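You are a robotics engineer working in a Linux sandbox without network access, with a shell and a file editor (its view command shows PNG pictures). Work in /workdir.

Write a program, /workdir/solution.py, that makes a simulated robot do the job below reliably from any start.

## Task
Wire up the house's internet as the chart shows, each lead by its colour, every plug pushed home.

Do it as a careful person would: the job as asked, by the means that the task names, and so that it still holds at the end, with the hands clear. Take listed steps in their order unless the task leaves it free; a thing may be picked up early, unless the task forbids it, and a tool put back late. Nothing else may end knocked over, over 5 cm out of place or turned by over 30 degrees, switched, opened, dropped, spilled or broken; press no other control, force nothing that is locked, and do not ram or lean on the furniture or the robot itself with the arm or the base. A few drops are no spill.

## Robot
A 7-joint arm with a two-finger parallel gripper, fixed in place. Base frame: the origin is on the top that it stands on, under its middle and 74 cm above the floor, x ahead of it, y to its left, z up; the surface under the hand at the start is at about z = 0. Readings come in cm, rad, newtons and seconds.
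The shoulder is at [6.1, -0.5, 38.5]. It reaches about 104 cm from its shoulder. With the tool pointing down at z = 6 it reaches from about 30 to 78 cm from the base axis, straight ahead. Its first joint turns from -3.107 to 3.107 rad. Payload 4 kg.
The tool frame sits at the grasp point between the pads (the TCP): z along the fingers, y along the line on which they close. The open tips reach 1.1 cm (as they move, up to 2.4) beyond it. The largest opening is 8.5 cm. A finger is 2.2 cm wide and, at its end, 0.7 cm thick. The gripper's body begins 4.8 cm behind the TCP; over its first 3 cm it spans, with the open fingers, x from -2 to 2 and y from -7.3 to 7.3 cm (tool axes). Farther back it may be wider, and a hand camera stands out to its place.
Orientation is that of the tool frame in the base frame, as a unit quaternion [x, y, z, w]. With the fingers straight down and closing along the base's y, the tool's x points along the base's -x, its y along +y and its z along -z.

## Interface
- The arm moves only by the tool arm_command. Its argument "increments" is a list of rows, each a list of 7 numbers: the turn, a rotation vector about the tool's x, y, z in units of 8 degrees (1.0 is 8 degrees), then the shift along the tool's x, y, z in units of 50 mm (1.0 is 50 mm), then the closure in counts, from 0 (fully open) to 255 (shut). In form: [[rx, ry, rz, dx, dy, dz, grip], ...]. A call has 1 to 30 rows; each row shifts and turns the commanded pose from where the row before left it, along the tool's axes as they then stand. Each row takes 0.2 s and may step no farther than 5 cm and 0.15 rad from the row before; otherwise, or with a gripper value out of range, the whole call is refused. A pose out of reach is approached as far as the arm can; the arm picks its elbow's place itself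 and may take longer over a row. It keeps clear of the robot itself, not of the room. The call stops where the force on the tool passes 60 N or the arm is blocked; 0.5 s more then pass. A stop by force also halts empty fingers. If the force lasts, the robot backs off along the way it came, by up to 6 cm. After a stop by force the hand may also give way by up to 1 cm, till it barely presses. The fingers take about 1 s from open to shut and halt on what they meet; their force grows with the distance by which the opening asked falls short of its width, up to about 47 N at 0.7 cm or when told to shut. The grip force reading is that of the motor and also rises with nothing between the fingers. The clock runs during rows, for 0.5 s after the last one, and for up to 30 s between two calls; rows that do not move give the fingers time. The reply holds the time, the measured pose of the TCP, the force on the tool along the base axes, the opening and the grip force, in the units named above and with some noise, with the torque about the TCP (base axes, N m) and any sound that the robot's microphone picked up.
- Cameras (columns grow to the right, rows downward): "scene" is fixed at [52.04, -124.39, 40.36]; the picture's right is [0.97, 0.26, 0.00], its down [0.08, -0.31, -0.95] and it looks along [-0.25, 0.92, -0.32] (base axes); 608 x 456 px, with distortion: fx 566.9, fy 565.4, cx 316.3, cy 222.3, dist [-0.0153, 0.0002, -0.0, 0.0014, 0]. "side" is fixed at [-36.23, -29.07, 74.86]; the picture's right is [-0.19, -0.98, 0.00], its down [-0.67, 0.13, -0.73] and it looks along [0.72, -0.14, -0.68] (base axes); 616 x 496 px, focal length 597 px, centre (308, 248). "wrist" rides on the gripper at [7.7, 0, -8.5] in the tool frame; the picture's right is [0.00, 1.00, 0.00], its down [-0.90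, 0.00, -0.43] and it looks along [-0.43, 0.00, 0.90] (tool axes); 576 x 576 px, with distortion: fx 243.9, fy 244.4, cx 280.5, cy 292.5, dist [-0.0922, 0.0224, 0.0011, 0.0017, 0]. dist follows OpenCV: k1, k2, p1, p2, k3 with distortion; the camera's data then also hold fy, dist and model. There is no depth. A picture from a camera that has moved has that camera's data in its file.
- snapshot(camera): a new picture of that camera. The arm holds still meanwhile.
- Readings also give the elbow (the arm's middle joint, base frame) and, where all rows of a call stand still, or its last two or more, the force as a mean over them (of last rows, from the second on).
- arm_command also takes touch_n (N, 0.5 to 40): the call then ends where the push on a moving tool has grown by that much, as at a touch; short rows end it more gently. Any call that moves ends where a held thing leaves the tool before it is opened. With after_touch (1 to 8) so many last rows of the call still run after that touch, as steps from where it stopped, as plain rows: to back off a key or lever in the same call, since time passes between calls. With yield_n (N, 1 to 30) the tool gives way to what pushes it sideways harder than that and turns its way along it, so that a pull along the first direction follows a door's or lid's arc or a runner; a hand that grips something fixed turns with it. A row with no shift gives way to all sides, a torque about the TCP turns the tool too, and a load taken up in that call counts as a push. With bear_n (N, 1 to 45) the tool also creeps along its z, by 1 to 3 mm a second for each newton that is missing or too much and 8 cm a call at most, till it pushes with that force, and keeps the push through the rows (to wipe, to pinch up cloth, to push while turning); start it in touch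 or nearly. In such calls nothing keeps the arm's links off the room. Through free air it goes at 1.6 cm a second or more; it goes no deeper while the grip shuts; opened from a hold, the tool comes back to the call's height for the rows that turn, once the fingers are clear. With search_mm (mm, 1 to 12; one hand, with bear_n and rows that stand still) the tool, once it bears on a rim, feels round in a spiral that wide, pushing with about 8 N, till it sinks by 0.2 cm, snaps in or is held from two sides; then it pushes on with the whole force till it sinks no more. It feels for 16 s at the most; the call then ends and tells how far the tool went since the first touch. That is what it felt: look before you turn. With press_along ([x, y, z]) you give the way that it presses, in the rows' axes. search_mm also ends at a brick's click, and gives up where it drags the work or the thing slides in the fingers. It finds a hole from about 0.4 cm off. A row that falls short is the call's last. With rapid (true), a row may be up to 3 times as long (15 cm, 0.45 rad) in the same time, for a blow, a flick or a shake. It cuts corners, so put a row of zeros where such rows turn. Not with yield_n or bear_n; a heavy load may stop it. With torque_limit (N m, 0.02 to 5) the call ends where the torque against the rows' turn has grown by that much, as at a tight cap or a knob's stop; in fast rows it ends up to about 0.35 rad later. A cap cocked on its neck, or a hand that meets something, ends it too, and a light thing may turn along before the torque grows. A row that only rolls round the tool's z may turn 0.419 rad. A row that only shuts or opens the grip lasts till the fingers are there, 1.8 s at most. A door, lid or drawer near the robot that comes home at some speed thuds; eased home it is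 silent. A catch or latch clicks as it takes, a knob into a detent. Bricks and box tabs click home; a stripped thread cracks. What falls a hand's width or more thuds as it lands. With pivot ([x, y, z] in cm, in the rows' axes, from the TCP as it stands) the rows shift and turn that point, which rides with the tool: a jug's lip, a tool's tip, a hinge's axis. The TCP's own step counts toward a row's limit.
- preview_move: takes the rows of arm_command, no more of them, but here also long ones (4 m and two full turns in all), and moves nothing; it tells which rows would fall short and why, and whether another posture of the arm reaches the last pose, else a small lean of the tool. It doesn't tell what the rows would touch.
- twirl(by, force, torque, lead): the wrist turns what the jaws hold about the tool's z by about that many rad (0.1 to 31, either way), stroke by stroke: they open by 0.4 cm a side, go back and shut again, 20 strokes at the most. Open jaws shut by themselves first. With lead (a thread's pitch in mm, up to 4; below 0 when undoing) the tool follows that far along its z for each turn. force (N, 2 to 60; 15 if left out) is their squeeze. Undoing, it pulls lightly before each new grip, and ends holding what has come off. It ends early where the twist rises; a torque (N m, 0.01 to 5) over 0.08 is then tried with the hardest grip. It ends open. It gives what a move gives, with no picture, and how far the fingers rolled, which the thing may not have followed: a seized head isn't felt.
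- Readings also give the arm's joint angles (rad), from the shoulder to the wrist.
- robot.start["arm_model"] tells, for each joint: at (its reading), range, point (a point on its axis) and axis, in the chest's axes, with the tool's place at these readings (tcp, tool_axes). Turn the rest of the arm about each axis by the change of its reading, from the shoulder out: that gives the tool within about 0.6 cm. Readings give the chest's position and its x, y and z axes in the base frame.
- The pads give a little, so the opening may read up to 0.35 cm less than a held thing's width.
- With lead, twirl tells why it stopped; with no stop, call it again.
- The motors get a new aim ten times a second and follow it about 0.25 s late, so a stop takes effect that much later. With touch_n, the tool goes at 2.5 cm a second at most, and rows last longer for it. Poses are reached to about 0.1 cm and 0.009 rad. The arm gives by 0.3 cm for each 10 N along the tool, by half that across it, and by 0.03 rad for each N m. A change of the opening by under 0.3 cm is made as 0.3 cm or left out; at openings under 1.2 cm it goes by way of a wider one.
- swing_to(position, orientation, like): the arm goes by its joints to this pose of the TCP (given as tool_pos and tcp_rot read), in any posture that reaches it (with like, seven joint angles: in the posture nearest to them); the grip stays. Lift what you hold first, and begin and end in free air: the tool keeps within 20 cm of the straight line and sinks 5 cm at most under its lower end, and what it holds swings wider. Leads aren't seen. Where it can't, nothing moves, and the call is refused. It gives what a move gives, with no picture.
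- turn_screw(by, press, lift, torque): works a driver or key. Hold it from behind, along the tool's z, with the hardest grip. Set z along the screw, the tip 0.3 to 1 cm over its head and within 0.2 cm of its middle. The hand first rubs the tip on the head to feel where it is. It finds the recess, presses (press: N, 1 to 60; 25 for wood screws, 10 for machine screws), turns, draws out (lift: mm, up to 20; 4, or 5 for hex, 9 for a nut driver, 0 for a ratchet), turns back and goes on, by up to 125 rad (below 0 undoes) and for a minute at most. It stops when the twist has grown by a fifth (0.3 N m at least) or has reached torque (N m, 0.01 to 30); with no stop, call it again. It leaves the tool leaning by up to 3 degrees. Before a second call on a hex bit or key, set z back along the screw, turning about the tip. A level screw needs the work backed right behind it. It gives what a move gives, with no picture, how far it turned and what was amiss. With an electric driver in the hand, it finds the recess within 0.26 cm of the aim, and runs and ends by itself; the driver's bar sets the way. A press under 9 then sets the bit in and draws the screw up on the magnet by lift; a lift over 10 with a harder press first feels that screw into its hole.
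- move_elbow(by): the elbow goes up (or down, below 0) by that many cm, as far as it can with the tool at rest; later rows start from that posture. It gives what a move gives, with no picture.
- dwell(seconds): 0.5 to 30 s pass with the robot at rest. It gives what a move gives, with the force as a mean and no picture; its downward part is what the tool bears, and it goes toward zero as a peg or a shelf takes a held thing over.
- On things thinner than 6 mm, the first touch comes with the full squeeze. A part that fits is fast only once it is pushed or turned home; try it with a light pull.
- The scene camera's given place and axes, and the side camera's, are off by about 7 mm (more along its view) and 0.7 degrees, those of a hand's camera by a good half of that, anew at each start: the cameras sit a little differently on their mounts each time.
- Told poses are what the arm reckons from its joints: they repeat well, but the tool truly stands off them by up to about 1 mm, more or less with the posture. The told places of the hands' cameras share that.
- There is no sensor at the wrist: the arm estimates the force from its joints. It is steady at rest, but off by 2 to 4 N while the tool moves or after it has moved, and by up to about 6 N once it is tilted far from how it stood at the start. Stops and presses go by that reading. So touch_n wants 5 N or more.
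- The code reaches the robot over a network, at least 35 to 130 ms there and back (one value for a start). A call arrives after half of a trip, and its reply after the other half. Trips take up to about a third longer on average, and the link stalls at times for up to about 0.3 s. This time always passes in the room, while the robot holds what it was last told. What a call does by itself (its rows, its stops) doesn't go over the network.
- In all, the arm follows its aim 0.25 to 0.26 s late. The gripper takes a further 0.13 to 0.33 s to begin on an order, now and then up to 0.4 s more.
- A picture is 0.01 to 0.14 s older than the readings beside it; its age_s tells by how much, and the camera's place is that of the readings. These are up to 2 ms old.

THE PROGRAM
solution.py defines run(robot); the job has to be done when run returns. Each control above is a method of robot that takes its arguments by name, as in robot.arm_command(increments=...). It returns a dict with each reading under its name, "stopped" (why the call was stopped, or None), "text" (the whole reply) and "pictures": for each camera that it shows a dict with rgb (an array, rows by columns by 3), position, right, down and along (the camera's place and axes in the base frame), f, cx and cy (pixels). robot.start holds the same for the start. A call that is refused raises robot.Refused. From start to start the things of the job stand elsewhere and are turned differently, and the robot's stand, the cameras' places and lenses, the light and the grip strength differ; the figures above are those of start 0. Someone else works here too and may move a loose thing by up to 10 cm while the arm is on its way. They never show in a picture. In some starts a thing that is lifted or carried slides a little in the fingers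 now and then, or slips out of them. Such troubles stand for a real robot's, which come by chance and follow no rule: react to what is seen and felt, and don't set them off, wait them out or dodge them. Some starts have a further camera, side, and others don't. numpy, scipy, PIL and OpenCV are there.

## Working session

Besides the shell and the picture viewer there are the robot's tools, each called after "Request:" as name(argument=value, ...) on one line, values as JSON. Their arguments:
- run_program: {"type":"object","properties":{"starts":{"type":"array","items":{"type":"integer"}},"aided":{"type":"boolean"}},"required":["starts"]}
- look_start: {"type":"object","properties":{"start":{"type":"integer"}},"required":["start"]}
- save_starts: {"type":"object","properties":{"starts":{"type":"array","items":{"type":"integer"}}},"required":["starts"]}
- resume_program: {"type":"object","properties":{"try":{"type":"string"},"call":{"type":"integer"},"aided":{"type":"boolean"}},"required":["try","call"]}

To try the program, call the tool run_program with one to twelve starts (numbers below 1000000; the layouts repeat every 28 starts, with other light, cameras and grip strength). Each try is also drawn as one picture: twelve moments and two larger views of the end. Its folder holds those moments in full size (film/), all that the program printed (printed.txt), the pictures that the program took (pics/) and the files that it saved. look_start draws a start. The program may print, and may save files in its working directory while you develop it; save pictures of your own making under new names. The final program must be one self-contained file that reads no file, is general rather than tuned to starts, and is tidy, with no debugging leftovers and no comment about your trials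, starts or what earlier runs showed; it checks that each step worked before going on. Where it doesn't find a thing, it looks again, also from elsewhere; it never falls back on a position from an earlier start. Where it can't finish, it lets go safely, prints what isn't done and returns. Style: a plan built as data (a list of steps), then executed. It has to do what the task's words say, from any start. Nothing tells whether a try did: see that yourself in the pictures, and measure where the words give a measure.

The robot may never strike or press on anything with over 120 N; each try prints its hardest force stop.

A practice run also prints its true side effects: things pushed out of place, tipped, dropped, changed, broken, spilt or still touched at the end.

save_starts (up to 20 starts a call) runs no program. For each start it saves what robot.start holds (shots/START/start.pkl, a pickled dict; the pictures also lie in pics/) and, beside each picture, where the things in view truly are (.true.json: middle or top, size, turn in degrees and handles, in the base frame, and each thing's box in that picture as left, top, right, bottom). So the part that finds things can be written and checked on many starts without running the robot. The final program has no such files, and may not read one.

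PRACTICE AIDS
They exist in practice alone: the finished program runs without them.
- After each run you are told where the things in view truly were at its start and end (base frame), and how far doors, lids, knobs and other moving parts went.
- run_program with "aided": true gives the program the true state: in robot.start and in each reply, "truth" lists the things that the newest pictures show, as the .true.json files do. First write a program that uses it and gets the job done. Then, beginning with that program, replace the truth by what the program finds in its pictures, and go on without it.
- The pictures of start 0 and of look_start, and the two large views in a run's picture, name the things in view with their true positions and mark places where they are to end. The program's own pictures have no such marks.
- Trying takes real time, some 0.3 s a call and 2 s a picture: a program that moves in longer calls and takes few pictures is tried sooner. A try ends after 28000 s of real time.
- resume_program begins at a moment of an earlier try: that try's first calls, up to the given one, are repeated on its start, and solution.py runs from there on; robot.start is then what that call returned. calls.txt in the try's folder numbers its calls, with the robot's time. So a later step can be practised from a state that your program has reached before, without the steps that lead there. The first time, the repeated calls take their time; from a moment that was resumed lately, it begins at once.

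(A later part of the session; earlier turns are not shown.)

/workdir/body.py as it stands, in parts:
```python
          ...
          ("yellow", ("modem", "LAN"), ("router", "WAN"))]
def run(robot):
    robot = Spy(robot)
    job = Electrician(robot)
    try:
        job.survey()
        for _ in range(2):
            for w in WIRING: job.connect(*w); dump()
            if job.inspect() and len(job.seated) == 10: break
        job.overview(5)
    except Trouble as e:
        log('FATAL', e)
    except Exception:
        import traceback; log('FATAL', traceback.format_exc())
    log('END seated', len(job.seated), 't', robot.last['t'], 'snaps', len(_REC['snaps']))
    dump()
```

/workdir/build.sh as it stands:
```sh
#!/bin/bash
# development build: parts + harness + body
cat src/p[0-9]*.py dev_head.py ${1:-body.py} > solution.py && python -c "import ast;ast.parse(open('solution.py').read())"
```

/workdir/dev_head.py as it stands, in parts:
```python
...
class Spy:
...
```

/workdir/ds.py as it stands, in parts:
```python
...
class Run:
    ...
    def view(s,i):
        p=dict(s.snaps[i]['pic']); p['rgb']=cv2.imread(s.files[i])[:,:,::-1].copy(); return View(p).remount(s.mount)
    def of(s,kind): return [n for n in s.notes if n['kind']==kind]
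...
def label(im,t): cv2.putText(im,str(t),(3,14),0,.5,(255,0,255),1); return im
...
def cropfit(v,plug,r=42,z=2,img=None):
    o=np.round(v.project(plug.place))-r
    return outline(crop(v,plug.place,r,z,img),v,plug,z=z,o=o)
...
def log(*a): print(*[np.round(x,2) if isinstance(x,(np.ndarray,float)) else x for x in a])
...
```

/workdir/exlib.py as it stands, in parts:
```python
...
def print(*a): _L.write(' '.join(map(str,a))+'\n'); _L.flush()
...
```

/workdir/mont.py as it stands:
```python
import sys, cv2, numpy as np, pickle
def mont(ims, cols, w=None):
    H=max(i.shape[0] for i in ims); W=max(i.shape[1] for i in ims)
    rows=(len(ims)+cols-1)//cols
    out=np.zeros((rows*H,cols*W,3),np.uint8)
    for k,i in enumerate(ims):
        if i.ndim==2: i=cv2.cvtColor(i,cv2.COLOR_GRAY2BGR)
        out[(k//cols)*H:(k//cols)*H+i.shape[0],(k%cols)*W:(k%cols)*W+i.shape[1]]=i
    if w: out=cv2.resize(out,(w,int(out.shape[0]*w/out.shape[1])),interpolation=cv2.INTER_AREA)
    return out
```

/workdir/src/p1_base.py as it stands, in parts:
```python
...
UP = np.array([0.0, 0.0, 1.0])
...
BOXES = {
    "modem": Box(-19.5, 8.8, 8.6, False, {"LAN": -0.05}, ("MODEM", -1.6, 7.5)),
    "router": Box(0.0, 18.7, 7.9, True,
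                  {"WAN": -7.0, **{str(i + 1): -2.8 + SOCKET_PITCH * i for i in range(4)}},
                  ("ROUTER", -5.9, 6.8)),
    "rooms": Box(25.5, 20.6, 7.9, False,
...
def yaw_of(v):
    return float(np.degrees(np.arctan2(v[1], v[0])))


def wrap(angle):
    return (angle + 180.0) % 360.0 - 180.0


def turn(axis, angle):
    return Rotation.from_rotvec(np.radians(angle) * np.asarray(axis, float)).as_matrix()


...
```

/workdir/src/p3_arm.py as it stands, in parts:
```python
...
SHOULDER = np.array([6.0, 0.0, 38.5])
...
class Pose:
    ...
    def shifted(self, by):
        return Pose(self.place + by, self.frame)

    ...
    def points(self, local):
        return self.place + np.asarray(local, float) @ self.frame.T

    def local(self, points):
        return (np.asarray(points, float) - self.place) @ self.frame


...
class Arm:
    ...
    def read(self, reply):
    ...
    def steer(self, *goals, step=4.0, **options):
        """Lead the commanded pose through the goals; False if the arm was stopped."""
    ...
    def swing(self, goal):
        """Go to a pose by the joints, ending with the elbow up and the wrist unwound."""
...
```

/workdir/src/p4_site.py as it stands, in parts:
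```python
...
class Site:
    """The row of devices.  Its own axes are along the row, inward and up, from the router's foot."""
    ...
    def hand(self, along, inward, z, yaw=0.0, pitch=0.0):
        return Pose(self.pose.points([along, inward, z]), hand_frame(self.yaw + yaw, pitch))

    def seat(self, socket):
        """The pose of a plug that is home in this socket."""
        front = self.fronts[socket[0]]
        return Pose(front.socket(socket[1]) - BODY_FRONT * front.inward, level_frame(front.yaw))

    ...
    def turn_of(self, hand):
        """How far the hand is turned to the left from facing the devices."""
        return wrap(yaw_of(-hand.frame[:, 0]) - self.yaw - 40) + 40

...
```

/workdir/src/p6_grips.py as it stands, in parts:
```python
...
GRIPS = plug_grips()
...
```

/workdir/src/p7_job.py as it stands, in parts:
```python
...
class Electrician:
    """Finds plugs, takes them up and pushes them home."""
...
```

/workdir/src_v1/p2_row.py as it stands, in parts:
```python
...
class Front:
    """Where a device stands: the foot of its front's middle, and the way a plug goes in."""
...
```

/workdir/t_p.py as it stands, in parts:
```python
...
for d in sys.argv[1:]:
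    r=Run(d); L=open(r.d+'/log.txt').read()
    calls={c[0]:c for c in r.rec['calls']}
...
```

```bash
cd /workdir; cat > t_q.py <<'E'
from ds import *
ims=[]
for d in sorted(glob.glob('runs/014_*')):
    r=Run(d)
    for n in r.of('held'):
        i=n['snap']-1; s=r.snaps[i]
        if s['width']>1.2: continue
        plug=Pose(n['place'],n['frame']); v=r.view(i)
        ts=[t for t in (s['truth'] or []) if t['name']==n['colour']+' plug']
        t=min(ts,key=lambda t:np.linalg.norm(t['centre']-plug.place)) if ts else None
        if t is None: continue
        dd=plug.local(t['centre'])-[.06,0,0]; dy=(t['yaw']+90-yaw_of(plug.frame[:,0])+90)%180-90
        print(d[9:],i,n['colour'],np.round(r.site.pose.local(plug.place),1),s['width'],np.round(dd,2),round(dy,1),t['tilt'])
        ims.append(label(cropfit(v,plug,r=60,z=2),'%s %d y%.2f z%.2f'%(d[14:],i,dd[1],dd[2])))
cv2.imwrite('tmp/a.png',mont(ims,6))
E
python t_q.py
```

```text
start0 19 grey [33.8 -3.3  7. ] 0.88 [-0.01 -0.    0.02] 0.4 90
start0 47 red [ 3.8 -3.3  7. ] 0.88 [-0.01  0.04  0.05] 1.8 93
start0 69 red [ 3.8 -3.2  7. ] 0.88 [0.1  0.03 0.05] 2.2 91
start0 99 yellow [-19.5  -3.3   7. ] 0.88 [ 0.05 -0.05  0.02] -2.1 90
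start1 19 grey [33.8 -3.3  7.1] 0.92 [0.09 0.04 0.05] 0.4 90
start12 59 red [17.3 -3.3  7. ] 0.88 [ 0.06 -0.   -0.01] 1.2 90
start2 17 grey [33.8 -3.3  6.9] 0.93 [-0.02  0.12 -0.01] 0.3 90
start2 76 green [27.2 -3.3  7.1] 0.87 [-0.09 -0.03  0.01] -3.2 95
start20 19 grey [33.8 -3.2  7. ] 0.87 [-0.02 -0.02  0.01] -1.1 90
start20 74 red [ 3.9 -3.4  7. ] 0.92 [-0.1   0.03  0.01] 1.0 90
start23 19 grey [33.7 -3.2  7. ] 0.88 [-0.02  0.02  0.07] 0.2 90
start25 17 grey [33.8 -3.4  7.1] 0.88 [-0.03  0.06 -0.09] 0.1 90
start25 51 red [ 3.8 -3.2  7. ] 0.92 [-0.01  0.01  0.18] -0.1 95
start25 71 green [27.2 -3.3  7. ] 0.88 [ 0.01  0.16 -0.04] -1.0 90
start3 17 grey [33.8 -3.2  7. ] 0.91 [0.06 0.02 0.01] 0.2 90
start3 91 green [27.1 -3.2  6.9] 0.91 [-0.    0.07 -0.01] -0.2 90
start3 167 red [ 3.7 -3.3  7. ] 0.88 [0.24 0.09 0.08] 0.2 90
start7 19 grey [33.8 -3.3  7. ] 0.93 [-0.1  -0.   -0.06] -0.2 90
start7 33 grey [33.7 -3.3  7.1] 0.88 [0.03 0.02 0.04] 0.0 90
start9 63 blue [20.6 -3.2  7. ] 0.89 [-0.01  0.08  0.05] -2.5 90
```

View /workdir/tmp/a.png

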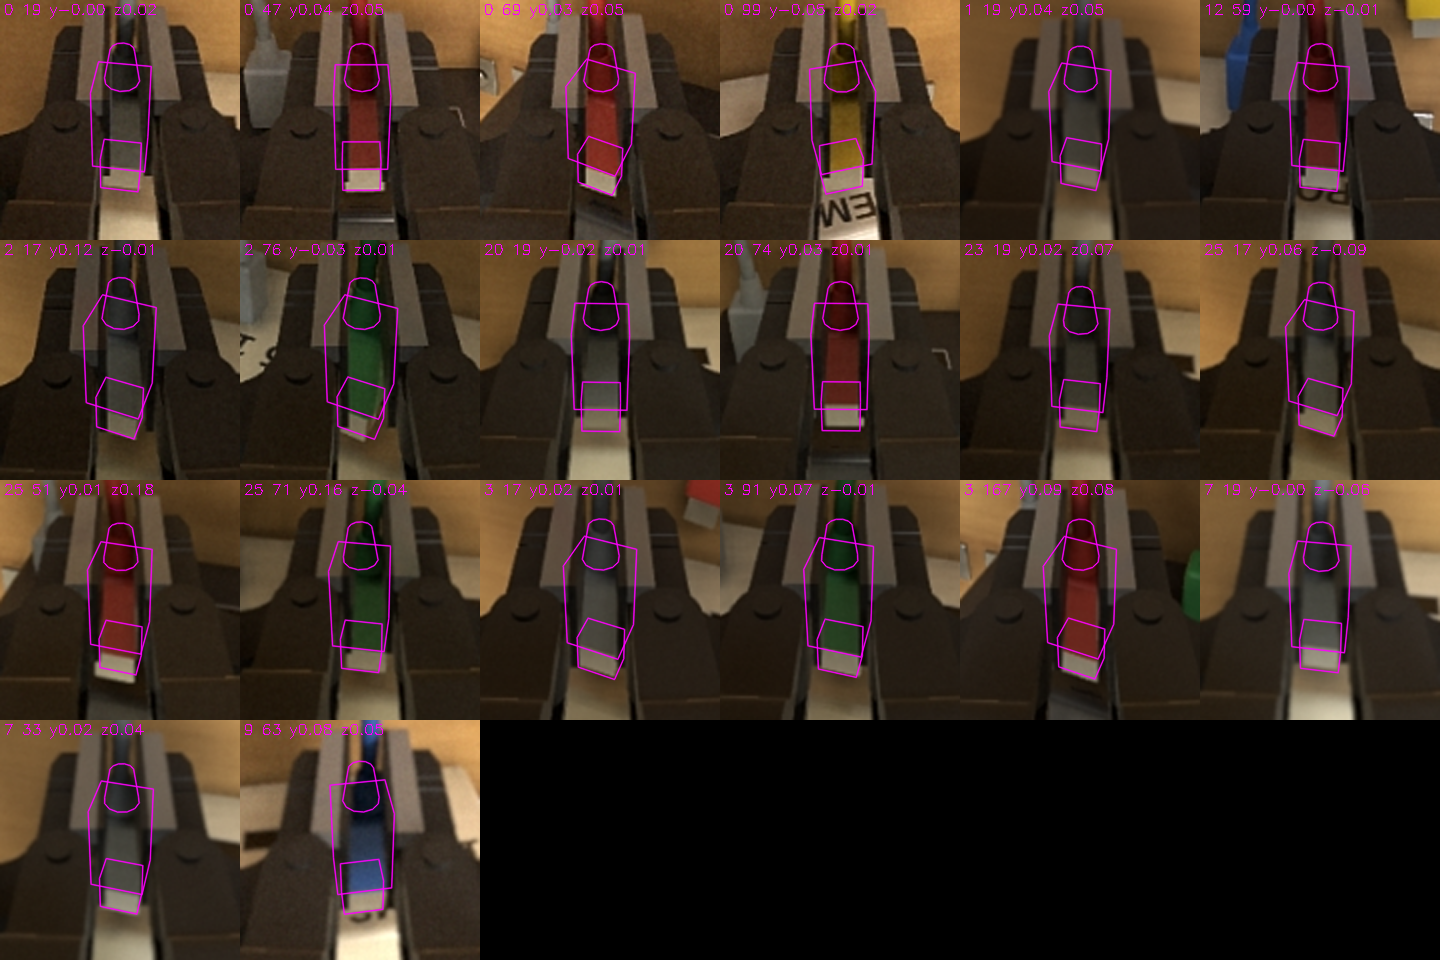

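```bash
cd /workdir; python - <<'E'
from ds import *
import re
for d in sorted(glob.glob('runs/014_*')):
    r=Run(d); L=open(d+'/log.txt').read().split('\n'); calls={c[0]:c for c in r.rec['calls']}
    for i,l in enumerate(L):
        if 'TROUBLE the arm was stopped' in l or 'TROUBLE the arm does not' in l:
            j=max(k for k in range(i) if re.match(r'\w+ t \d',L[k])); m=re.search(r'\[(\d+) ',L[i-1])
            g=[x.strip() for x in L[j:i] if x.startswith(('  grip','  for','  plug','  spot ','  tug'))]
            print(d[9:],L[j].split()[0],' | '.join(re.sub(r' q .*| cost.*way','',x) for x in g).replace(', ',','))
            if m:
                n=int(m.group(1)); ks=[k for k in calls if k<=n][-2:]
                for k in ks: c=calls[k]; print('     ',k,r.site.pose.local(c[3]).round(1),(np.array(c[5])@r.site.pose.frame).round(1),c[6],np.round(c[7],1),(c[9] or '')[:40])
E
```

```text
start1 red for ('router','3') | plug [23.89,-16.85,1.25] [-146.0,16.0,26.0] | grip [-11.9,0.6] cable SHIFT 0.17 | tug [-10.61,-9.13,0.0] to [18.78,-15.85,0.72]
      879 [18.1 -7.2  4.9] [0.3 0.8 0.9] 0.36 [-0.7  1.2  0.3  1.1 -0.4  0.9 -0.9] 
      880 [17.1 -7.2  5.4] [ 1.6  3.  -2.4] 0.36 [-0.7  1.1  0.3  1.2 -0.4  0.9 -0.8] stopped in row 3: the force on the tool 
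start1 yellow for ('modem','LAN') | plug [8.43,-7.32,0.63] [25.0,-0.0,-3.0] | grip 0 body serves 0.4 slide [3.5 3.5]
      1065 [ 8.8 -7.8  3. ] [-0.2  5.6  5.6] 1.75 [-1.   1.1 -0.2  1.4  0.   0.8 -1. ] 
      1066 [11.2 -5.5  3. ] [-3.5  0.4  4.1] 1.75 [-1.   1.1 -0.2  1.3  0.   0.8 -1. ] stopped in row 6: the force on the tool 
start12 red for ('router','3') | plug [29.55,-9.14,0.72] [13.0,3.0,-2.0] | grip 28 body SHIFT 0.01 slide [-0.   3.5] | spot [34.16,-12.0] 25
      228 [29.3 -4.2  3.3] [-0.7 -2.8 -0.6] 1.6 [-0.2  1.2 -0.1  1.1  0.1  0.8 -1.3] 
      229 [ 32.9 -10.3   8.7] [-5.1  2.1 -2.6] 1.6 [-0.3  1.3 -0.1  0.7  0.1  1.2 -0.9] stopped in row 10: the force on the tool
start13 blue for ('router','1') | plug [18.26,-14.23,0.68] [8.0,1.0,-1.0] | grip 28 body SHIFT 0.0 slide [1.  1.7] | spot [16.26,-19.5] 0
      138 [ 19.1 -11.1   3.3] [-1.2 -0.4 -0.9] 1.6 [-0.3  1.  -0.1  1.5  0.1  0.6 -1.3] 
      139 [ 17.5 -14.9   9.3] [0.3 0.4 0.3] 1.6 [-0.4  0.9 -0.   1.6  0.   0.7 -1.2] stopped in row 9: the force on the tool 
start15 grey for ('router','4') | plug [8.5,-11.11,0.91] [51.0,5.0,-0.0] | grip 0 body serves 0.0
      95 [ 7.3 -7.1  9.1] [-0.8 -1.1  1.6] 1.6 [ 1.   1.6  1.7  1.7  1.6 -1.8 -3.1] 
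      96 [ 7.3 -6.8  9.1] [-0.8 -1.5  1.1] 1.6 [ 1.   1.6  1.7  1.7  1.6 -1.8 -3.1] 
start2 red for ('router','3') | plug [31.92,-8.49,0.75] [-79.0,1.0,2.0] | grip [-9.5,0.5] cable SHIFT 0.01 | tug [-13.84,-2.12,0.0] to [18.08,-10.61,0.71]
      240 [22.6 -9.9  2.6] [-0.8  0.8  0.1] 0.39 [-0.8  1.5  0.4  0.3 -0.4  1.3  0.4] 
      241 [ 12.6 -11.    5.8] [6.2 0.1 0.1] 0.39 [-0.7  1.1  0.4  1.2 -0.5  0.9  0.7] stopped in row 11: the force on the tool
start20 blue for ('router','1') | plug [12.03,-9.03,1.39] [-5.0,7.0,-3.0] | grip 11 body serves 0.08 slide [1.  1.7]
      134 [13.  -8.1  4.3] [-0.1 -1.8 -0.8] 1.6 [-0.5  1.  -0.1  1.5 -0.2  0.7 -1.1] 
      135 [13.  -8.1  8.2] [-0.1  0.7 -1.6] 0.0 [-0.5  1.  -0.1  1.5 -0.2  0.8 -1.1] stopped in row 3: the held thing left th
start25 blue for ('router','1') | plug [16.93,-13.73,0.72] [6.0,3.0,-3.0] | grip 28 body SHIFT 0.0 slide [1.4 1.4] | spot [12.36,-18.0] 0
      122 [ 18.2 -10.9   3.2] [-1.7  0.6 -2. ] 1.6 [-0.9  1.3  0.   0.8  0.   1.1 -1.4] 
      123 [ 14.3 -13.8   8.9] [ 1.1  1.6 -2.2] 1.6 [-0.9  1.1  0.   1.  -0.   1.  -1.3] stopped in row 9: the force on the tool 
start3 red for ('router','3') | plug [35.02,-4.08,0.63] [-17.0,0.0,-2.0] | grip 24 boot serves 1.16 slide [-6.8 -1.8]
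      335 [33.4 -6.5  2.7] [ 0.1 -0.5  2.5] 0.88 [-0.8  1.5  0.7  0.4 -0.7  0.9 -1.6] 
      336 [31.8 -6.4  3.2] [ 4.5 -1.5 -0.8] 0.88 [-0.8  1.5  0.7  0.6 -0.8  0.8 -1.5] stopped in row 3: the force on the tool 
start3 red 
      343 [ 29.4 -13.1  10.8] [ 0.8  3.7 -3.7] 1.6 [-0.8  1.3  0.7  0.7 -0.7  0.9 -1.5] 
      345 [ 25.7 -12.3  15.5] [ 0.4  3.8 -1.4] 1.6 [-1.   1.1  0.4  0.9 -0.8  0.8 -0.8] stopped in row 6: the arm was blocked; t
start3 yellow for ('router','WAN') | plug [8.02,-19.42,0.66] [-139.0,-1.0,4.0] | grip [-7.5,0.2] cable SHIFT 0.58 | tug [-10.84,-1.89,0.0] to [-0.15,-16.31,0.7]
      1023 [  3.2 -13.6   2.5] [ 0.9 -1.6  2. ] 0.48 [-1.   1.1  0.2  1.4 -0.3  0.7 -0.3] 
      1024 [ -3.4 -14.6   5.5] [3.  0.6 1.1] 0.51 [-1.1  0.9  0.2  1.6 -0.3  0.6 -0.2] stopped in row 8: the held thing left th
start7 red for ('rooms','101') | plug [27.63,-2.77,0.68] [-39.0,-0.0,1.0] | grip 2 body serves 0.0
start7 green for ('router','2') | plug [-6.17,-10.74,1.04] [72.0,7.0,-20.0] | grip 3 body serves 0.01
      437 [ 0.1 -6.7  9.5] [-0.  -1.8  1.5] 1.68 [-0.4  1.5  1.6  1.9  1.6 -1.9 -3.1] 
      438 [ 0.  -6.4  9.5] [ 0.3 -0.3  1.6] 1.68 [-0.4  1.5  1.6  1.9  1.6 -1.9 -3.1] 
start9 blue for ('router','1') | plug [16.31,-11.91,0.63] [-18.0,-0.0,-0.0] | grip 0 body serves 0.0
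      126 [ 16.1 -12.7   2.7] [ 1.2  0.6 -0.1] 1.6 [-0.6  1.  -0.3  1.6  0.1  0.5 -1.6] 
      127 [ 4.5 -8.6  9.2] [ 6.4  2.1 -1.6] 1.6 [-0.7  0.8 -0.3  2.   0.2  0.4 -1.4] stopped in row 16: the force on the tool
```

```bash
cd /workdir; python - <<'E'
import glob,pickle,re,ast
import numpy as np
first=[];
for d in sorted(glob.glob('/workdir/runs/014_*'),key=lambda d:int(d.split('start')[1])):
    T=[t for t in pickle.load(open(d+'/rec.pkl','rb'))['trace'] if t[1].startswith('push')]
    out={}
    for s,l in T:
        a=re.findall(r'\[.*?\]',l); p=ast.literal_eval(a[0]); f=ast.literal_eval(a[1]); out.setdefault(s,[]).append((p,f))
    for s,v in out.items():
        first.append((v[0][0][1],-v[0][1][1]))
        if v[0][0][1]<0.6: print(d[-7:],s,[(p[0],p[1],p[2],round(-f[1])) for p,f in v[:4]])
f=np.array(first); g=f[f[:,0]>=0.6]; print(len(g),np.percentile(g[:,0],[0,5,50,95,100]),np.percentile(g[:,1],[0,5,50,95,100]))
E
python tops.py "[('014_start9',[0,2,3,4]),('014_start1',[0,2,3,4,5])]" 3 0.2
```

```text
_start0 27 [(-0.0, 0.59, 0.02, 6), (0.01, 0.74, 0.04, 12), (0.01, 0.91, 0.08, 17), (-0.0, 1.3, 0.04, 21)]
_start0 48 [(-0.07, 0.01, -0.01, 14), (0.05, 0.07, -0.02, 21), (-0.25, 1.18, -0.2, -2), (-0.31, 1.84, -0.21, -2)]
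_start0 77 [(-0.01, 0.34, -0.08, 7), (-0.01, 0.68, -0.08, 9), (-0.04, 0.78, -0.03, 14), (-0.02, 1.29, -0.01, 16)]
_start0 100 [(0.01, 0.22, -0.01, 21)]
_start0 108 [(-0.01, 0.49, -0.05, 9), (-0.01, 0.79, -0.04, 13), (-0.03, 0.98, -0.02, 20), (-0.02, 1.45, 0.0, 22)]
_start1 20 [(0.01, 0.51, 0.12, 5), (0.01, 0.71, 0.13, 8), (-0.01, 0.83, 0.1, 12), (-0.03, 1.03, 0.08, 15)]
_start1 244 [(-0.05, 0.41, 0.0, 9), (-0.04, 0.75, 0.01, 13), (-0.07, 0.88, 0.03, 20), (-0.08, 0.91, 0.05, 28)]
_start2 51 [(-0.0, 0.56, -0.06, 5), (-0.02, 0.75, -0.04, 9), (-0.02, 0.98, -0.03, 15), (-0.01, 1.37, -0.01, 18)]
_start2 63 [(-0.03, 0.47, -0.05, 9), (-0.04, 0.84, -0.04, 13), (-0.05, 0.98, 0.02, 19), (-0.03, 1.39, -0.02, 20)]
_start2 70 [(-0.0, 0.47, 0.09, 8), (-0.01, 0.66, 0.09, 13), (-0.0, 1.05, 0.13, 13)]
_start2 77 [(-0.02, 0.06, 0.03, 12), (-0.05, 0.1, 0.06, 16), (-0.08, 0.11, 0.08, 19), (-0.39, 1.01, 0.17, 8)]
_start3 18 [(-0.04, 0.55, 0.06, 6), (-0.04, 0.79, 0.08, 10), (-0.1, 0.89, 0.07, 14), (-0.14, 1.07, 0.05, 17)]
_start3 25 [(-0.03, 0.47, 0.01, 9), (-0.02, 0.75, -0.01, 12), (-0.03, 0.78, 0.02, 18), (-0.05, 0.85, 0.05, 24)]
_start3 40 [(0.0, 0.52, -0.04, 6), (0.0, 0.85, -0.03, 9), (-0.01, 0.95, -0.02, 15), (-0.03, 0.97, -0.0, 20)]
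_start3 92 [(0.02, 0.31, 0.15, 9), (0.0, 0.34, 0.18, 14), (-0.03, 0.37, 0.18, 19)]
_start3 105 [(0.01, 0.43, -0.05, 9), (-0.0, 0.72, -0.03, 12), (-0.02, 0.88, -0.02, 18), (-0.01, 1.36, -0.01, 21)]
_start3 168 [(0.01, 0.49, 0.08, 7), (-0.02, 0.64, 0.09, 12), (-0.04, 0.82, 0.12, 16), (-0.05, 0.86, 0.13, 22)]
_start3 181 [(-0.01, 0.59, -0.04, 6), (-0.02, 0.75, -0.03, 11), (-0.02, 0.96, 0.01, 15), (-0.04, 1.33, 0.02, 18)]
_start7 20 [(0.02, 0.06, 0.08, 9), (0.04, 0.08, 0.12, 14), (0.02, 0.1, 0.13, 19), (-0.51, 0.66, 0.24, 8)]
_start7 34 [(-0.07, 0.31, 0.09, 8), (-0.09, 0.52, 0.08, 11), (-0.12, 0.6, 0.07, 15), (-0.16, 0.68, 0.1, 21)]
_start7 55 [(0.01, 0.39, 0.05, 9), (-0.04, 0.72, 0.07, 11), (-0.02, 0.82, 0.06, 15), (-0.04, 0.84, 0.09, 21)]
_start7 62 [(0.01, 0.43, -0.03, 9), (-0.01, 0.8, 0.0, 14), (-0.02, 0.88, 0.0, 21), (-0.03, 0.91, 0.02, 28)]
_start7 76 [(-0.02, 0.57, -0.02, 6), (-0.02, 0.78, -0.01, 11), (-0.03, 0.85, 0.01, 17), (-0.04, 0.95, 0.01, 22)]
_start7 83 [(-0.05, 0.52, 0.0, 7), (-0.05, 0.75, 0.02, 11), (-0.04, 0.9, 0.03, 14), (-0.05, 0.95, 0.06, 20)]
_start9 19 [(0.03, 0.57, 0.0, 3), (0.0, 0.8, -0.01, 8), (-0.01, 0.83, 0.0, 13), (-0.03, 0.9, 0.03, 18)]
start12 20 [(-0.02, 0.52, -0.01, 9), (-0.03, 0.75, 0.01, 13), (-0.04, 0.85, 0.01, 18), (-0.06, 0.88, 0.03, 23)]
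start12 41 [(-0.02, 0.48, -0.03, 10), (-0.05, 0.74, -0.02, 14), (-0.06, 0.84, 0.0, 20), (-0.07, 0.87, 0.02, 26)]
start13 19 [(0.05, 0.55, 0.01, 8), (0.01, 0.74, 0.03, 12), (0.01, 0.96, 0.06, 15), (-0.0, 0.99, 0.07, 20)]
start13 61 [(0.04, 0.53, 0.0, 7), (0.03, 0.73, 0.01, 13), (0.02, 0.91, 0.03, 18), (0.05, 1.31, 0.05, 19)]
start13 68 [(-0.0, 0.42, -0.01, 8), (0.01, 0.74, -0.01, 10), (-0.0, 0.76, 0.02, 16), (-0.02, 0.82, 0.03, 22)]
start13 91 [(0.04, 0.09, 0.02, 16), (0.06, 0.11, 0.03, 25), (0.03, 1.21, -0.12, 11), (0.02, 1.26, -0.06, 20)]
start13 103 [(0.06, 0.01, 0.08, 21), (-0.18, 0.82, 0.25, 16), (-0.18, 0.85, 0.26, 29), (-0.15, 0.88, 0.28, 40)]
start15 20 [(0.01, 0.36, 0.04, 7), (0.01, 0.66, 0.06, 10), (-0.03, 0.86, 0.08, 15), (-0.01, 1.25, 0.08, 18)]
start20 20 [(-0.04, 0.58, 0.03, 5), (-0.05, 0.72, 0.08, 9), (-0.09, 0.86, 0.1, 13), (-0.11, 0.9, 0.13, 19)]
start20 63 [(-0.01, 0.57, 0.02, 7), (0.01, 1.02, 0.03, 10)]
start20 82 [(-0.02, 0.49, -0.06, 6), (-0.02, 0.78, -0.06, 10), (-0.03, 0.83, -0.04, 17), (-0.04, 0.88, -0.01, 22)]
start20 90 [(-0.03, 0.57, 0.02, 6), (-0.02, 0.65, 0.05, 11), (-0.05, 0.7, 0.09, 16), (-0.05, 0.83, 0.08, 21)]
start20 98 [(-0.09, 0.24, 0.04, 12), (-0.05, 0.33, 0.07, 19), (0.1, 1.11, 0.3, 10), (0.06, 1.16, 0.3, 19)]
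start20 127 [(0.08, 0.03, 0.08, 15), (0.08, 0.05, 0.1, 22), (0.03, 0.88, -0.39, 10), (0.03, 0.92, -0.38, 17)]
start23 27 [(0.01, 0.46, -0.07, 9), (-0.03, 0.79, -0.05, 13), (-0.01, 0.92, -0.02, 18), (0.01, 1.37, -0.03, 21)]
start23 47 [(-0.06, 0.52, 0.03, 5), (-0.03, 0.71, 0.07, 10), (-0.04, 1.14, 0.06, 12)]
start23 54 [(0.03, 0.38, 0.01, 9), (0.0, 0.73, 0.01, 13), (0.01, 0.89, 0.06, 18), (-0.0, 0.92, 0.09, 25)]
start23 87 [(-0.03, 0.59, -0.1, 6), (-0.04, 0.69, -0.11, 14), (-0.01, 0.89, -0.06, 19), (-0.01, 1.28, -0.05, 23)]
start25 18 [(-0.0, 0.56, 0.05, 6), (-0.03, 0.68, 0.07, 9), (-0.02, 0.78, 0.05, 14), (-0.04, 1.24, 0.01, 16)]
start25 38 [(-0.02, 0.42, -0.03, 10), (-0.01, 0.72, -0.02, 13), (0.01, 0.89, 0.0, 18), (0.0, 1.33, -0.02, 21)]
start25 45 [(0.0, 0.53, -0.11, 6), (-0.0, 0.66, -0.1, 11), (0.0, 1.09, -0.07, 13)]
start25 52 [(-0.03, 0.29, 0.06, 9), (-0.01, 0.66, 0.07, 12), (-0.05, 0.7, 0.09, 19), (-0.04, 0.87, 0.06, 23)]
start25 59 [(-0.06, 0.55, -0.04, 7), (-0.04, 0.7, -0.04, 13), (-0.05, 0.87, -0.02, 17), (-0.07, 1.24, -0.01, 20)]
start25 72 [(0.04, 0.55, 0.02, 6), (0.04, 0.72, 0.04, 9), (0.01, 1.12, 0.05, 12)]
start25 85 [(-0.03, 0.44, 0.0, 10), (-0.01, 0.6, 0.02, 14), (-0.03, 0.81, 0.04, 20), (0.0, 1.31, 0.05, 20)]
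49 [0.6  0.6  0.68 0.86 0.98] [ 2.76   3.782  6.36   9.4   10.6  ]
```

View /workdir/tmp/a.png

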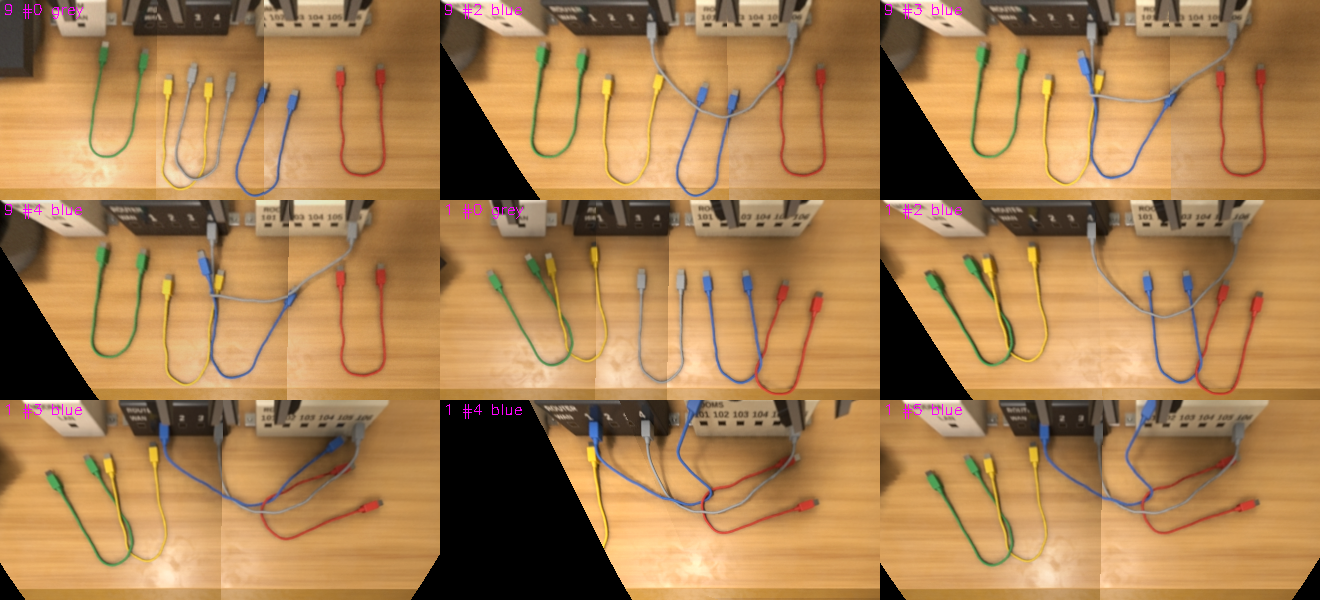

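```bash
cd /workdir; python - <<'E'
from ds import *
for d in sorted(glob.glob('runs/01[0-4]_*')):
    try: r=Run(d)
    except Exception as e: continue
    C=r.rec.get('calls') or []
    if not C: continue
    prev=False; out=[]
    for i,c in enumerate(C):
        f=abs(wrap(np.degrees(c[7][4])))>100
        if f and not prev: out.append('%d%s R%.0f z%.0f %s<-%s'%(c[0],c[1][:4],np.hypot(*c[3][:2]),c[3][2],np.round(c[7],1)[[2,4,5]].tolist(),np.round(C[i-1][7],1)[[2,4,5]].tolist()))
        prev=f
    print(d[5:],len(C),'flipped',sum(abs(wrap(np.degrees(c[7][4])))>100 for c in C),'; '.join(out[:2]).replace(', ',','))
E
```

```text
014_start0 357 flipped 0 
014_start1 928 flipped 0 
014_start12 278 flipped 12 421arm_ R42 z3 [-0.4,1.9,0.3]<-[-0.3,1.3,0.2]
014_start13 409 flipped 103 480arm_ R36 z8 [-0.2,-2.1,-0.2]<-[-0.1,-1.1,0.6]
014_start15 67 flipped 8 86arm_ R56 z8 [0.6,2.5,-0.9]<-[-0.3,1.3,-0.2]; 108arm_ R51 z26 [1.8,1.9,-1.8]<-[1.6,1.7,-1.8]
014_start2 235 flipped 0 
014_start20 467 flipped 0 
014_start23 299 flipped 14 339arm_ R39 z9 [0.1,2.2,-0.2]<-[-0.1,1.1,-0.4]; 480arm_ R46 z10 [0.8,2.7,-0.9]<-[-0.0,1.1,-0.4]
014_start25 338 flipped 168 262arm_ R85 z8 [-1.0,-2.3,-0.8]<-[-0.2,-1.1,0.4]
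014_start3 636 flipped 0 
014_start7 292 flipped 7 429arm_ R41 z9 [0.6,2.6,-0.8]<-[-0.2,1.5,-0.4]; 450arm_ R35 z26 [1.9,2.1,-1.7]<-[1.5,1.7,-1.8]
014_start9 219 flipped 7 422arm_ R45 z11 [0.8,2.2,-0.8]<-[-0.1,1.3,-0.5]; 437arm_ R44 z26 [1.9,2.0,-1.8]<-[1.7,1.7,-1.7]
```

```bash
cd /workdir; python - <<'E'
from ds import *
r=Run('014_start15')
for c in r.rec['calls']:
    if 70<=c[0]<=110:
        f=Rotation.from_quat(c[4]).as_matrix()
        print(c[0],c[1][:5],r.site.pose.local(c[3]).round(1),'R%.0f'%np.hypot(*c[3][:2]),(f[:,2]@r.site.pose.frame).round(2)[:2],round(r.site.turn_of(Pose(np.zeros(3),f))),np.round(c[7],1))
print(r.rec['calls'][0][:3])
E
sed -n '78,98p' runs/014_start15/calls.txt | cut -c1-100; python - <<'E'
import pickle
s=pickle.load(open('/workdir/shots/0/start.pkl','rb'))
for j in s['arm_model']['joints'] if isinstance(s['arm_model'],dict) and 'joints' in s['arm_model'] else [s['arm_model']]: print(j)
E
```

```text
70 arm_c [ 14.9 -13.6  25.8] R62 [0.   0.05] 0 [ 0.2  0.7 -0.2  1.3  0.1  1.2 -1.1]
73 arm_c [ 28.  -13.6  25.8] R74 [0.   0.05] 0 [ 0.3  1.1 -0.1  0.5  0.1  1.5 -1.2]
76 arm_c [ 12.1 -10.5   9.2] R58 [-0.42  0.09] -2 [ 0.3  1.2 -0.1  1.   0.1  1.4 -1.2]
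79 arm_c [ 8.2 -2.5 12. ] R51 [0.01 0.08] 0 [ 0.3  0.8 -0.2  1.8  0.1  0.6 -1.2]
82 arm_c [  4.2 -10.6   9.2] R51 [0.42 0.09] 2 [-0.4  0.9 -0.5  2.1  0.2 -0.  -0.8]
83 move_ [  4.5 -10.9   9.3] R52 [0.43 0.08] 2 [-0.2  0.8 -0.3  2.1  1.3 -0.2 -2.1]
86 arm_c [  9.1 -11.4   8.4] R56 [-0.08  0.06] 52 [ 0.6  1.   0.6  1.6  2.5 -0.9 -2.8]
87 move_ [  9.1 -11.4   8.5] R56 [-0.08  0.06] 52 [ 0.4  0.9  0.3  1.6  2.8 -0.8 -3. ]
88 arm_c [  9.4 -11.7   8.5] R56 [-0.06  0.05] 51 [ 0.4  0.9  0.3  1.6  2.8 -0.8 -3. ]
89 arm_c [  9.3 -11.8   8.6] R56 [-0.06  0.05] 51 [ 0.5  0.9  0.3  1.6  2.8 -0.8 -3. ]
91 arm_c [  9.  -11.5   3. ] R56 [-0.06  0.05] 51 [ 0.6  1.1  0.5  1.6  2.4 -0.8 -2.7]
92 arm_c [  9.  -11.5   3. ] R56 [-0.06  0.05] 51 [ 0.6  1.1  0.5  1.6  2.4 -0.8 -2.7]
93 arm_c [ 7.3 -7.3  9.1] R52 [-0.02  0.16] 6 [ 1.   1.6  1.7  1.7  1.6 -1.8 -3.1]
94 arm_c [ 7.3 -7.2  9.1] R52 [-0.02  0.16] 6 [ 1.   1.6  1.7  1.7  1.6 -1.8 -3.1]
95 arm_c [ 7.3 -7.1  9.1] R52 [-0.01  0.16] 6 [ 1.   1.6  1.7  1.7  1.6 -1.8 -3.1]
96 arm_c [ 7.3 -6.8  9.1] R52 [-0.01  0.16] 6 [ 1.   1.6  1.7  1.7  1.6 -1.8 -3.1]
97 arm_c [ 7.3 -6.8  9. ] R52 [-0.01  0.16] 6 [ 1.   1.6  1.7  1.7  1.6 -1.8 -3.1]
98 arm_c [ 7.3 -6.8  9. ] R52 [-0.01  0.16] 6 [ 1.   1.6  1.6  1.7  1.6 -1.8 -3.1]
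99 arm_c [ 7.3 -7.   9.1] R52 [-0.02  0.16] 6 [ 1.   1.5  1.6  1.7  1.6 -1.8 -3.1]
100 arm_c [ 7.4 -6.9  9.1] R52 [-0.01  0.16] 6 [ 1.   1.5  1.6  1.7  1.6 -1.7 -3.1]
101 arm_c [ 7.4 -7.   9.1] R52 [-0.02  0.17] 6 [ 1.   1.5  1.6  1.7  1.6 -1.7 -3.1]
102 arm_c [ 7.6 -6.9  9. ] R52 [-0.02  0.17] 6 [ 1.   1.5  1.6  1.7  1.6 -1.7 -3.1]
103 arm_c [ 7.6 -6.9  3.1] R52 [-0.02  0.17] 6 [ 1.   1.5  1.4  1.7  1.6 -1.6 -3.1]
104 arm_c [ 7.6 -6.9  3.1] R52 [-0.02  0.17] 6 [ 1.   1.5  1.4  1.7  1.6 -1.6 -3.1]
105 arm_c [ 7.6 -6.9  3.1] R52 [-0.02  0.17] 7 [ 1.   1.5  1.4  1.7  1.6 -1.6 -3.1]
106 arm_c [ 7.6 -7.3 11. ] R53 [-0.02  0.17] 7 [ 1.   1.5  1.6  1.7  1.7 -1.8 -3.1]
108 arm_c [  1.8 -13.6  25.8] R51 [0.   0.06] 0 [ 0.9  1.3  1.8  1.7  1.9 -1.8 -3. ]
109 move_ [  1.9 -13.6  25.8] R51 [0.   0.06] 0 [ 0.9  1.2  1.7  1.7  2.  -1.7 -3.1]
(1, 'arm_command', 1.4)
78 111.3 s preview_move
79 113.1 s arm_command
80 113.2 s snapshot
81 113.5 s preview_move
82 115.3 s arm_command
83 119.0 s move_elbow
84 119.1 s snapshot
85 120.8 s preview_move
86 124.0 s arm_command
87 125.7 s move_elbow
88 126.7 s arm_command
89 127.5 s arm_command
90 127.5 s snapshot
91 130.9 s arm_command
92 132.3 s arm_command
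93 138.2 s arm_command
94 139.0 s arm_command
95 139.8 s arm_command
96 140.6 s arm_command
97 141.4 s arm_command
98 142.2 s arm_command
{'at': [0.28222, 0.55885, 0.76794, 1.41529, -0.38991, 1.32261, -2.63719], 'range': [[-3.05433, 3.05433], [-2.19911, 2.19911], [-3.05433, 3.05433], [0.03491, 2.53073], [-3.05433, 3.05433], [-2.04204, 2.04204], [-3.05433, 3.05433]], 'point': [[6.0, 0.0, -12.83], [6.15, -0.52, 0.0], [17.04, 1.98, 17.84], [27.99, 5.63, 35.44], [45.91, -3.59, 30.09], [54.91, -8.54, 27.49], [54.92, -8.52, 10.74]], 'axis': [[0.0, 0.0, 1.0], [-0.2784, 0.9605, 0.0], [-0.5093, -0.1476, -0.8478], [0.3653, 0.8549, -0.3683], [-0.8487, 0.4685, 0.2456], [0.4833, 0.8755, 0.0001], [-0.0002, 0.0, 1.0]], 'slides': [False, False, False, False, False, False, False], 'tcp': [54.92, -8.52, -3.46], 'tool_axes': [[-1.0, 0.0001, -0.0002], [0.0001, 1.0, 0.0], [0.0002, 0.0, -1.0]]}
```

```bash
cd /workdir; python - <<'E'
from ds import *
r=Run('014_start15'); st=r.of('site')[0]
open('body_t.py','w').write('''
FR=%r
def run(robot):
    robot=Spy(robot); job=Electrician(robot); arm=job.arm
    site=job.site=Site({k:Front(BOXES[k],np.array(v[0]),v[1]) for k,v in FR.items()})
    def st(t): print(t,site.pose.local(arm.pose.place).round(1),np.round(arm.joints,2),arm.text[-150:].replace(chr(10),' '))
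    st('start')
    hub=site.hand(2,-20,34)
    p=Pose(hub.place,arm.pose.frame); arm.steer(p); st('up')
    try: arm.swing(hub); st('swung')
    except robot.Refused as e: print('refused',e)
    # flip on purpose and unwind again
    for like in ([0,0.4,0,1.4,-3,-1.3,1.7],):
        try:
            arm.read(robot.swing_to(position=hub.place.tolist(),orientation=Rotation.from_matrix(hub.frame).as_quat().tolist(),like=like)); st('flipped')
            arm.swing(hub); st('swung')
        except robot.Refused as e: print('refused',e)
'''%{k:(v[0].tolist(),float(v[1])) for k,v in st['fronts'].items()})
E
./build.sh body_t.py
```

```text
(no output)
```

Request:
resume_program(try="014_start15", call=108)

```text
start 15: the program ran to its end; ended at 158 s after 3 calls; force stops 0; side effects: none; picture: runs/015_start15/film.png
truly, at the start (base frame, cm): yellow lead middle [38.5, -7.1, 0.4]; yellow plug middle [31.3, 3.3, 0.7], turned 17.0 degrees; yellow plug middle [38.9, 5.6, 0.7], turned 17.0 degrees; blue lead middle [71.7, 6.3, 0.3]; blue plug middle [60.7, 12.9, 0.7], turned 42.0 degrees; blue plug middle [67.1, 17.9, 0.7], turned 38.0 degrees; green lead middle [48.1, -17.0, 0.3]; green plug middle [40.1, -7.8, 0.7], turned 22.0 degrees; green plug middle [47.1, -4.1, 0.7], turned 21.0 degrees; red lead middle [76.8, 17.9, 0.4]; red plug middle [67.8, 26.7, 0.7], turned 27.0 degrees; red plug middle [74.9, 30.3, 0.7], turned 27.0 degrees; grey lead middle [58.6, 4.7, 0.4]; grey plug middle [46.8, 9.8, 0.7], turned 48.0 degrees; grey plug middle [52.6, 15.4, 0.7], turned 51.0 degrees; wiring chart middle [29.5, 42.5, 13.3], turned 42.0 degrees
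truly, at the end (base frame, cm): yellow lead middle [38.5, -7.1, 0.4]; yellow plug middle [31.3, 3.3, 0.7], turned 17.0 degrees; yellow plug middle [38.9, 5.6, 0.7], turned 17.0 degrees; blue lead middle [71.8, 7.2, 0.3]; blue plug middle [64.4, 16.9, 0.7], turned 21.0 degrees; blue plug middle [67.1, 18.0, 0.7], turned 40.0 degrees; green lead middle [48.1, -17.0, 0.3]; green plug middle [40.1, -7.8, 0.7], turned 22.0 degrees; green plug middle [47.1, -4.1, 0.7], turned 21.0 degrees; red lead middle [76.8, 17.9, 0.4]; red plug middle [67.8, 26.7, 0.7], turned 27.0 degrees; red plug middle [74.9, 30.3, 0.7], turned 27.0 degrees; grey lead middle [67.4, 24.2, 1.7]; grey plug middle [51.9, 22.1, 0.8], turned 80.0 degrees; grey plug middle [64.3, 38.5, 3.4], turned 44.0 degrees
start [  1.8 -13.6  25.8] [ 0.88  1.25  1.83  1.71  1.93 -1.83 -3.02] n about the tool's z of: [0.0, -6.283] chest position: [-0.02, 0.0, 38.47] chest axes: [[1.0, 0.0, 0.0], [0.0, 1.0, 0.0], [0.0, 0.0, 1.0]] heard: thud
up [  2. -20.  34.] [ 0.69  1.19  1.92  1.42  1.93 -2.   -3.06]  allow a turn about the tool's z of: [0.0, -6.283] chest position: [-0.02, 0.0, 38.47] chest axes: [[1.0, 0.0, 0.0], [0.0, 1.0, 0.0], [0.0, 0.0, 1.0]]
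refused it found no way there; nothing moved
refused it found no way there; nothing moved
```

```bash
cd /workdir; python - <<'E'
from ds import *
M=pickle.load(open('shots/15/start.pkl','rb'))['arm_model']
def fk(q):
    pose=Pose(np.array(M['tcp']),np.array(M['tool_axes']).T)
    for p,a,c in reversed(list(zip(np.array(M['point']),M['axis'],q-np.array(M['at'])))):
        s=turn(a,np.degrees(c)); pose=Pose(p+s@(pose.place-p),s@pose.frame)
    return pose.shifted(38.5*UP)
r=Run('014_start15'); site=r.site
az=np.radians(yaw_of(site.pose.points([2,-20,0])-SHOULDER))
plain=np.array([az,0.4,0,1.4,0,1.3,np.radians(wrap(site.yaw-np.degrees(az)-180))]); print(plain.round(2))
for q in ([0.69,1.19,1.92,1.42,1.93,-2.0,-3.06],[-0.1,0.5,-0.3,1.4,-2.8,-1.2,1.6],[0.1,0.5,0.3,1.4,2.8,-1.2,-3.0]):
    q=np.array(q)
    print([site.pose.local(fk(q+s*(plain-q)).place).round().tolist() for s in np.linspace(0,1,6)])
print(fk(plain).frame.round(2), site.yaw)
E
grep -n -i thud runs/014_*/log.txt | cut -c1-120; grep -n -A3 'like=' src/p3_arm.py | head
```

```text
[ 0.06  0.4   0.    1.4   0.    1.3  -0.84]
[[2.0, -20.0, 34.0], [14.0, -37.0, 36.0], [17.0, -51.0, 46.0], [7.0, -57.0, 48.0], [1.0, -46.0, 40.0], [1.0, -19.0, 39.0]]
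[[2.0, -25.0, 36.0], [10.0, -41.0, 47.0], [22.0, -41.0, 58.0], [29.0, -29.0, 57.0], [21.0, -20.0, 46.0], [1.0, -19.0, 39.0]]
[[3.0, -24.0, 35.0], [20.0, -31.0, 46.0], [22.0, -41.0, 58.0], [12.0, -47.0, 57.0], [3.0, -40.0, 46.0], [1.0, -19.0, 39.0]]
[[ 0.71 -0.71  0.04]
 [-0.71 -0.71  0.  ]
 [ 0.03 -0.03 -1.  ]] 135.04030954930997
runs/014_start15/log.txt:35:    [108 arm_] heard: thud
runs/014_start7/log.txt:84:    [336 arm_] heard: thud
155:            like=[float(azimuth), 0.4, 0.0, 1.4, 0.0, 1.3, float(wrist)]))
156-        self.aim = self.pose
157-
158-    def raise_elbow(self):
```

```bash
cd /workdir; sed -n 76,90p runs/014_start7/log.txt | cut -c1-170; python - <<'E'
from ds import *
for d,a,b in (('014_start7',326,340),('014_start15',102,108)):
  r=Run(d)
  for c in r.rec['calls']:
    if a<=c[0]<=b: print(c[0],c[1][:5],r.site.pose.local(c[3]).round(1),c[6],np.round(c[5],0))
E
cat runs/014_start7/printed.txt | tail -8 | cut -c1-200
```

```text
red t 429 snap 62 call 298
  spotted 2 [(0.93, [28.0, -3.0]), (0.52, [25.0, -7.0])]
  for ('rooms', '101')
  plug [27.63, -2.77, 0.68] [-39.0, -0.0, 1.0] q 0.93 ok
  grip 2 body serves cost 0.06 way 0.0  
  TROUBLE the arm does not reach the place [17.3, -4.1, 5.3]
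  spot [21.9, -10.5] 0
red t 481 snap 69 call 334
    [336 arm_] heard: thud
  spotted 2 [(0.93, [22.0, -8.0]), (0.56, [5.0, -18.0])]
  for ('rooms', '101')
  plug [22.22, -7.88, 0.72] [-34.0, 3.0, 1.0] q 0.92 ok
  grip 8 body serves cost 0.35 way 0.0  
  elbow 9.89 [-0.73, 1.12, 0.6, 1.23, -0.8, 0.99, -1.45]
    [352 move] out of reach, approached as far as the arm can: row 1
326 arm_c [17.3 -4.2  5.6] 1.6 [-0. -0.  1.]
327 arm_c [17.3 -4.1  5.3] 1.6 [-1.  1.  2.]
328 arm_c [17.4 -4.   5.2] 1.6 [-0. -0.  3.]
329 arm_c [17.4 -5.   5.2] 1.6 [-0.  0.  1.]
330 arm_c [ 21.8 -11.5   8.8] 1.6 [-2.  0.  1.]
331 arm_c [ 22.  -11.5   2.8] 1.6 [ 0. -1.  1.]
332 arm_c [ 22.1 -11.5   2.9] 1.6 [-1. -0.  2.]
333 arm_c [ 22.1 -11.5   2.9] 2.35 [-1. -0.  2.]
334 arm_c [ 22.1 -12.4  11. ] 2.4 [-0. -0.  1.]
336 arm_c [ 27.9 -13.7  25.8] 2.35 [-2. -1.  1.]
339 arm_c [ 33.4 -13.5  24.9] 2.35 [-2.  0.  1.]
102 arm_c [ 7.6 -6.9  9. ] 1.6 [ 1. -1.  1.]
103 arm_c [ 7.6 -6.9  3.1] 1.6 [ 1. -0.  2.]
104 arm_c [ 7.6 -6.9  3.1] 1.6 [1. 0. 2.]
105 arm_c [ 7.6 -6.9  3.1] 2.41 [1. 0. 2.]
106 arm_c [ 7.6 -7.3 11. ] 2.41 [ 0. -1. -1.]
108 arm_c [  1.8 -13.6  25.8] 2.35 [0. 0. 1.]
grey lead: the plug does not go in
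red lead: the arm does not reach the place
green lead: the arm does not reach the place
```

```bash
cd /workdir; python - <<'E'
from ds import *
r=Run('014_start7')
print(r.site.pose.local((r.site.seat(('rooms','101'))@GRIPS[2].hand).place))
for c in r.rec['calls']:
    if 318<=c[0]<=329: print(c[0],c[1][:5],round(c[2],1),r.site.pose.local(c[3]).round(2),c[6],np.round(c[5],0),np.round(c[7],2))
print([ (n['place'].round(2)) for n in r.of('held')][-3:])
E
```

```text
[17.26805066 -2.41815905  5.50148445]
319 arm_c 450.8 [26.94 -3.56  2.7 ] 2.75 [-1.  0.  2.] [-0.83  1.21  0.36  1.17 -0.94  0.83 -1.42]
320 arm_c 452.2 [26.92 -3.56  2.7 ] 1.6 [-1.  0.  2.] [-0.83  1.21  0.36  1.17 -0.94  0.83 -1.42]
321 arm_c 460.8 [17.34 -4.37  9.09] 1.6 [-1. -0.  1.] [-0.92  1.06  0.29  1.28 -0.69  1.06 -0.86]
322 arm_c 461.7 [17.26 -4.28  8.99] 1.6 [ 0. -0.  1.] [-0.91  1.05  0.29  1.29 -0.69  1.04 -0.86]
324 arm_c 464.2 [17.17 -4.25  5.36] 1.6 [-0. -0.  2.] [-0.93  1.12  0.27  1.29 -0.71  0.99 -0.82]
325 arm_c 465.1 [17.32 -4.26  5.44] 1.6 [0. 1. 2.] [-0.93  1.12  0.27  1.27 -0.71  1.01 -0.83]
326 arm_c 465.9 [17.26 -4.21  5.61] 1.6 [-0. -0.  1.] [-0.92  1.11  0.28  1.28 -0.7   1.   -0.84]
327 arm_c 466.8 [17.29 -4.1   5.3 ] 1.6 [-1.  1.  2.] [-0.92  1.12  0.27  1.29 -0.71  0.99 -0.83]
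328 arm_c 467.6 [17.36 -4.    5.23] 1.6 [-0. -0.  3.] [-0.92  1.12  0.27  1.28 -0.71  0.99 -0.83]
329 arm_c 468.7 [17.39 -5.02  5.17] 1.6 [-0.  0.  1.] [-0.94  1.13  0.27  1.27 -0.71  1.   -0.82]
[array([ 43.14, -43.52,   6.98]), array([ 43.11, -43.58,   6.93]), array([ 50.12, -50.52,   7.  ])]
```

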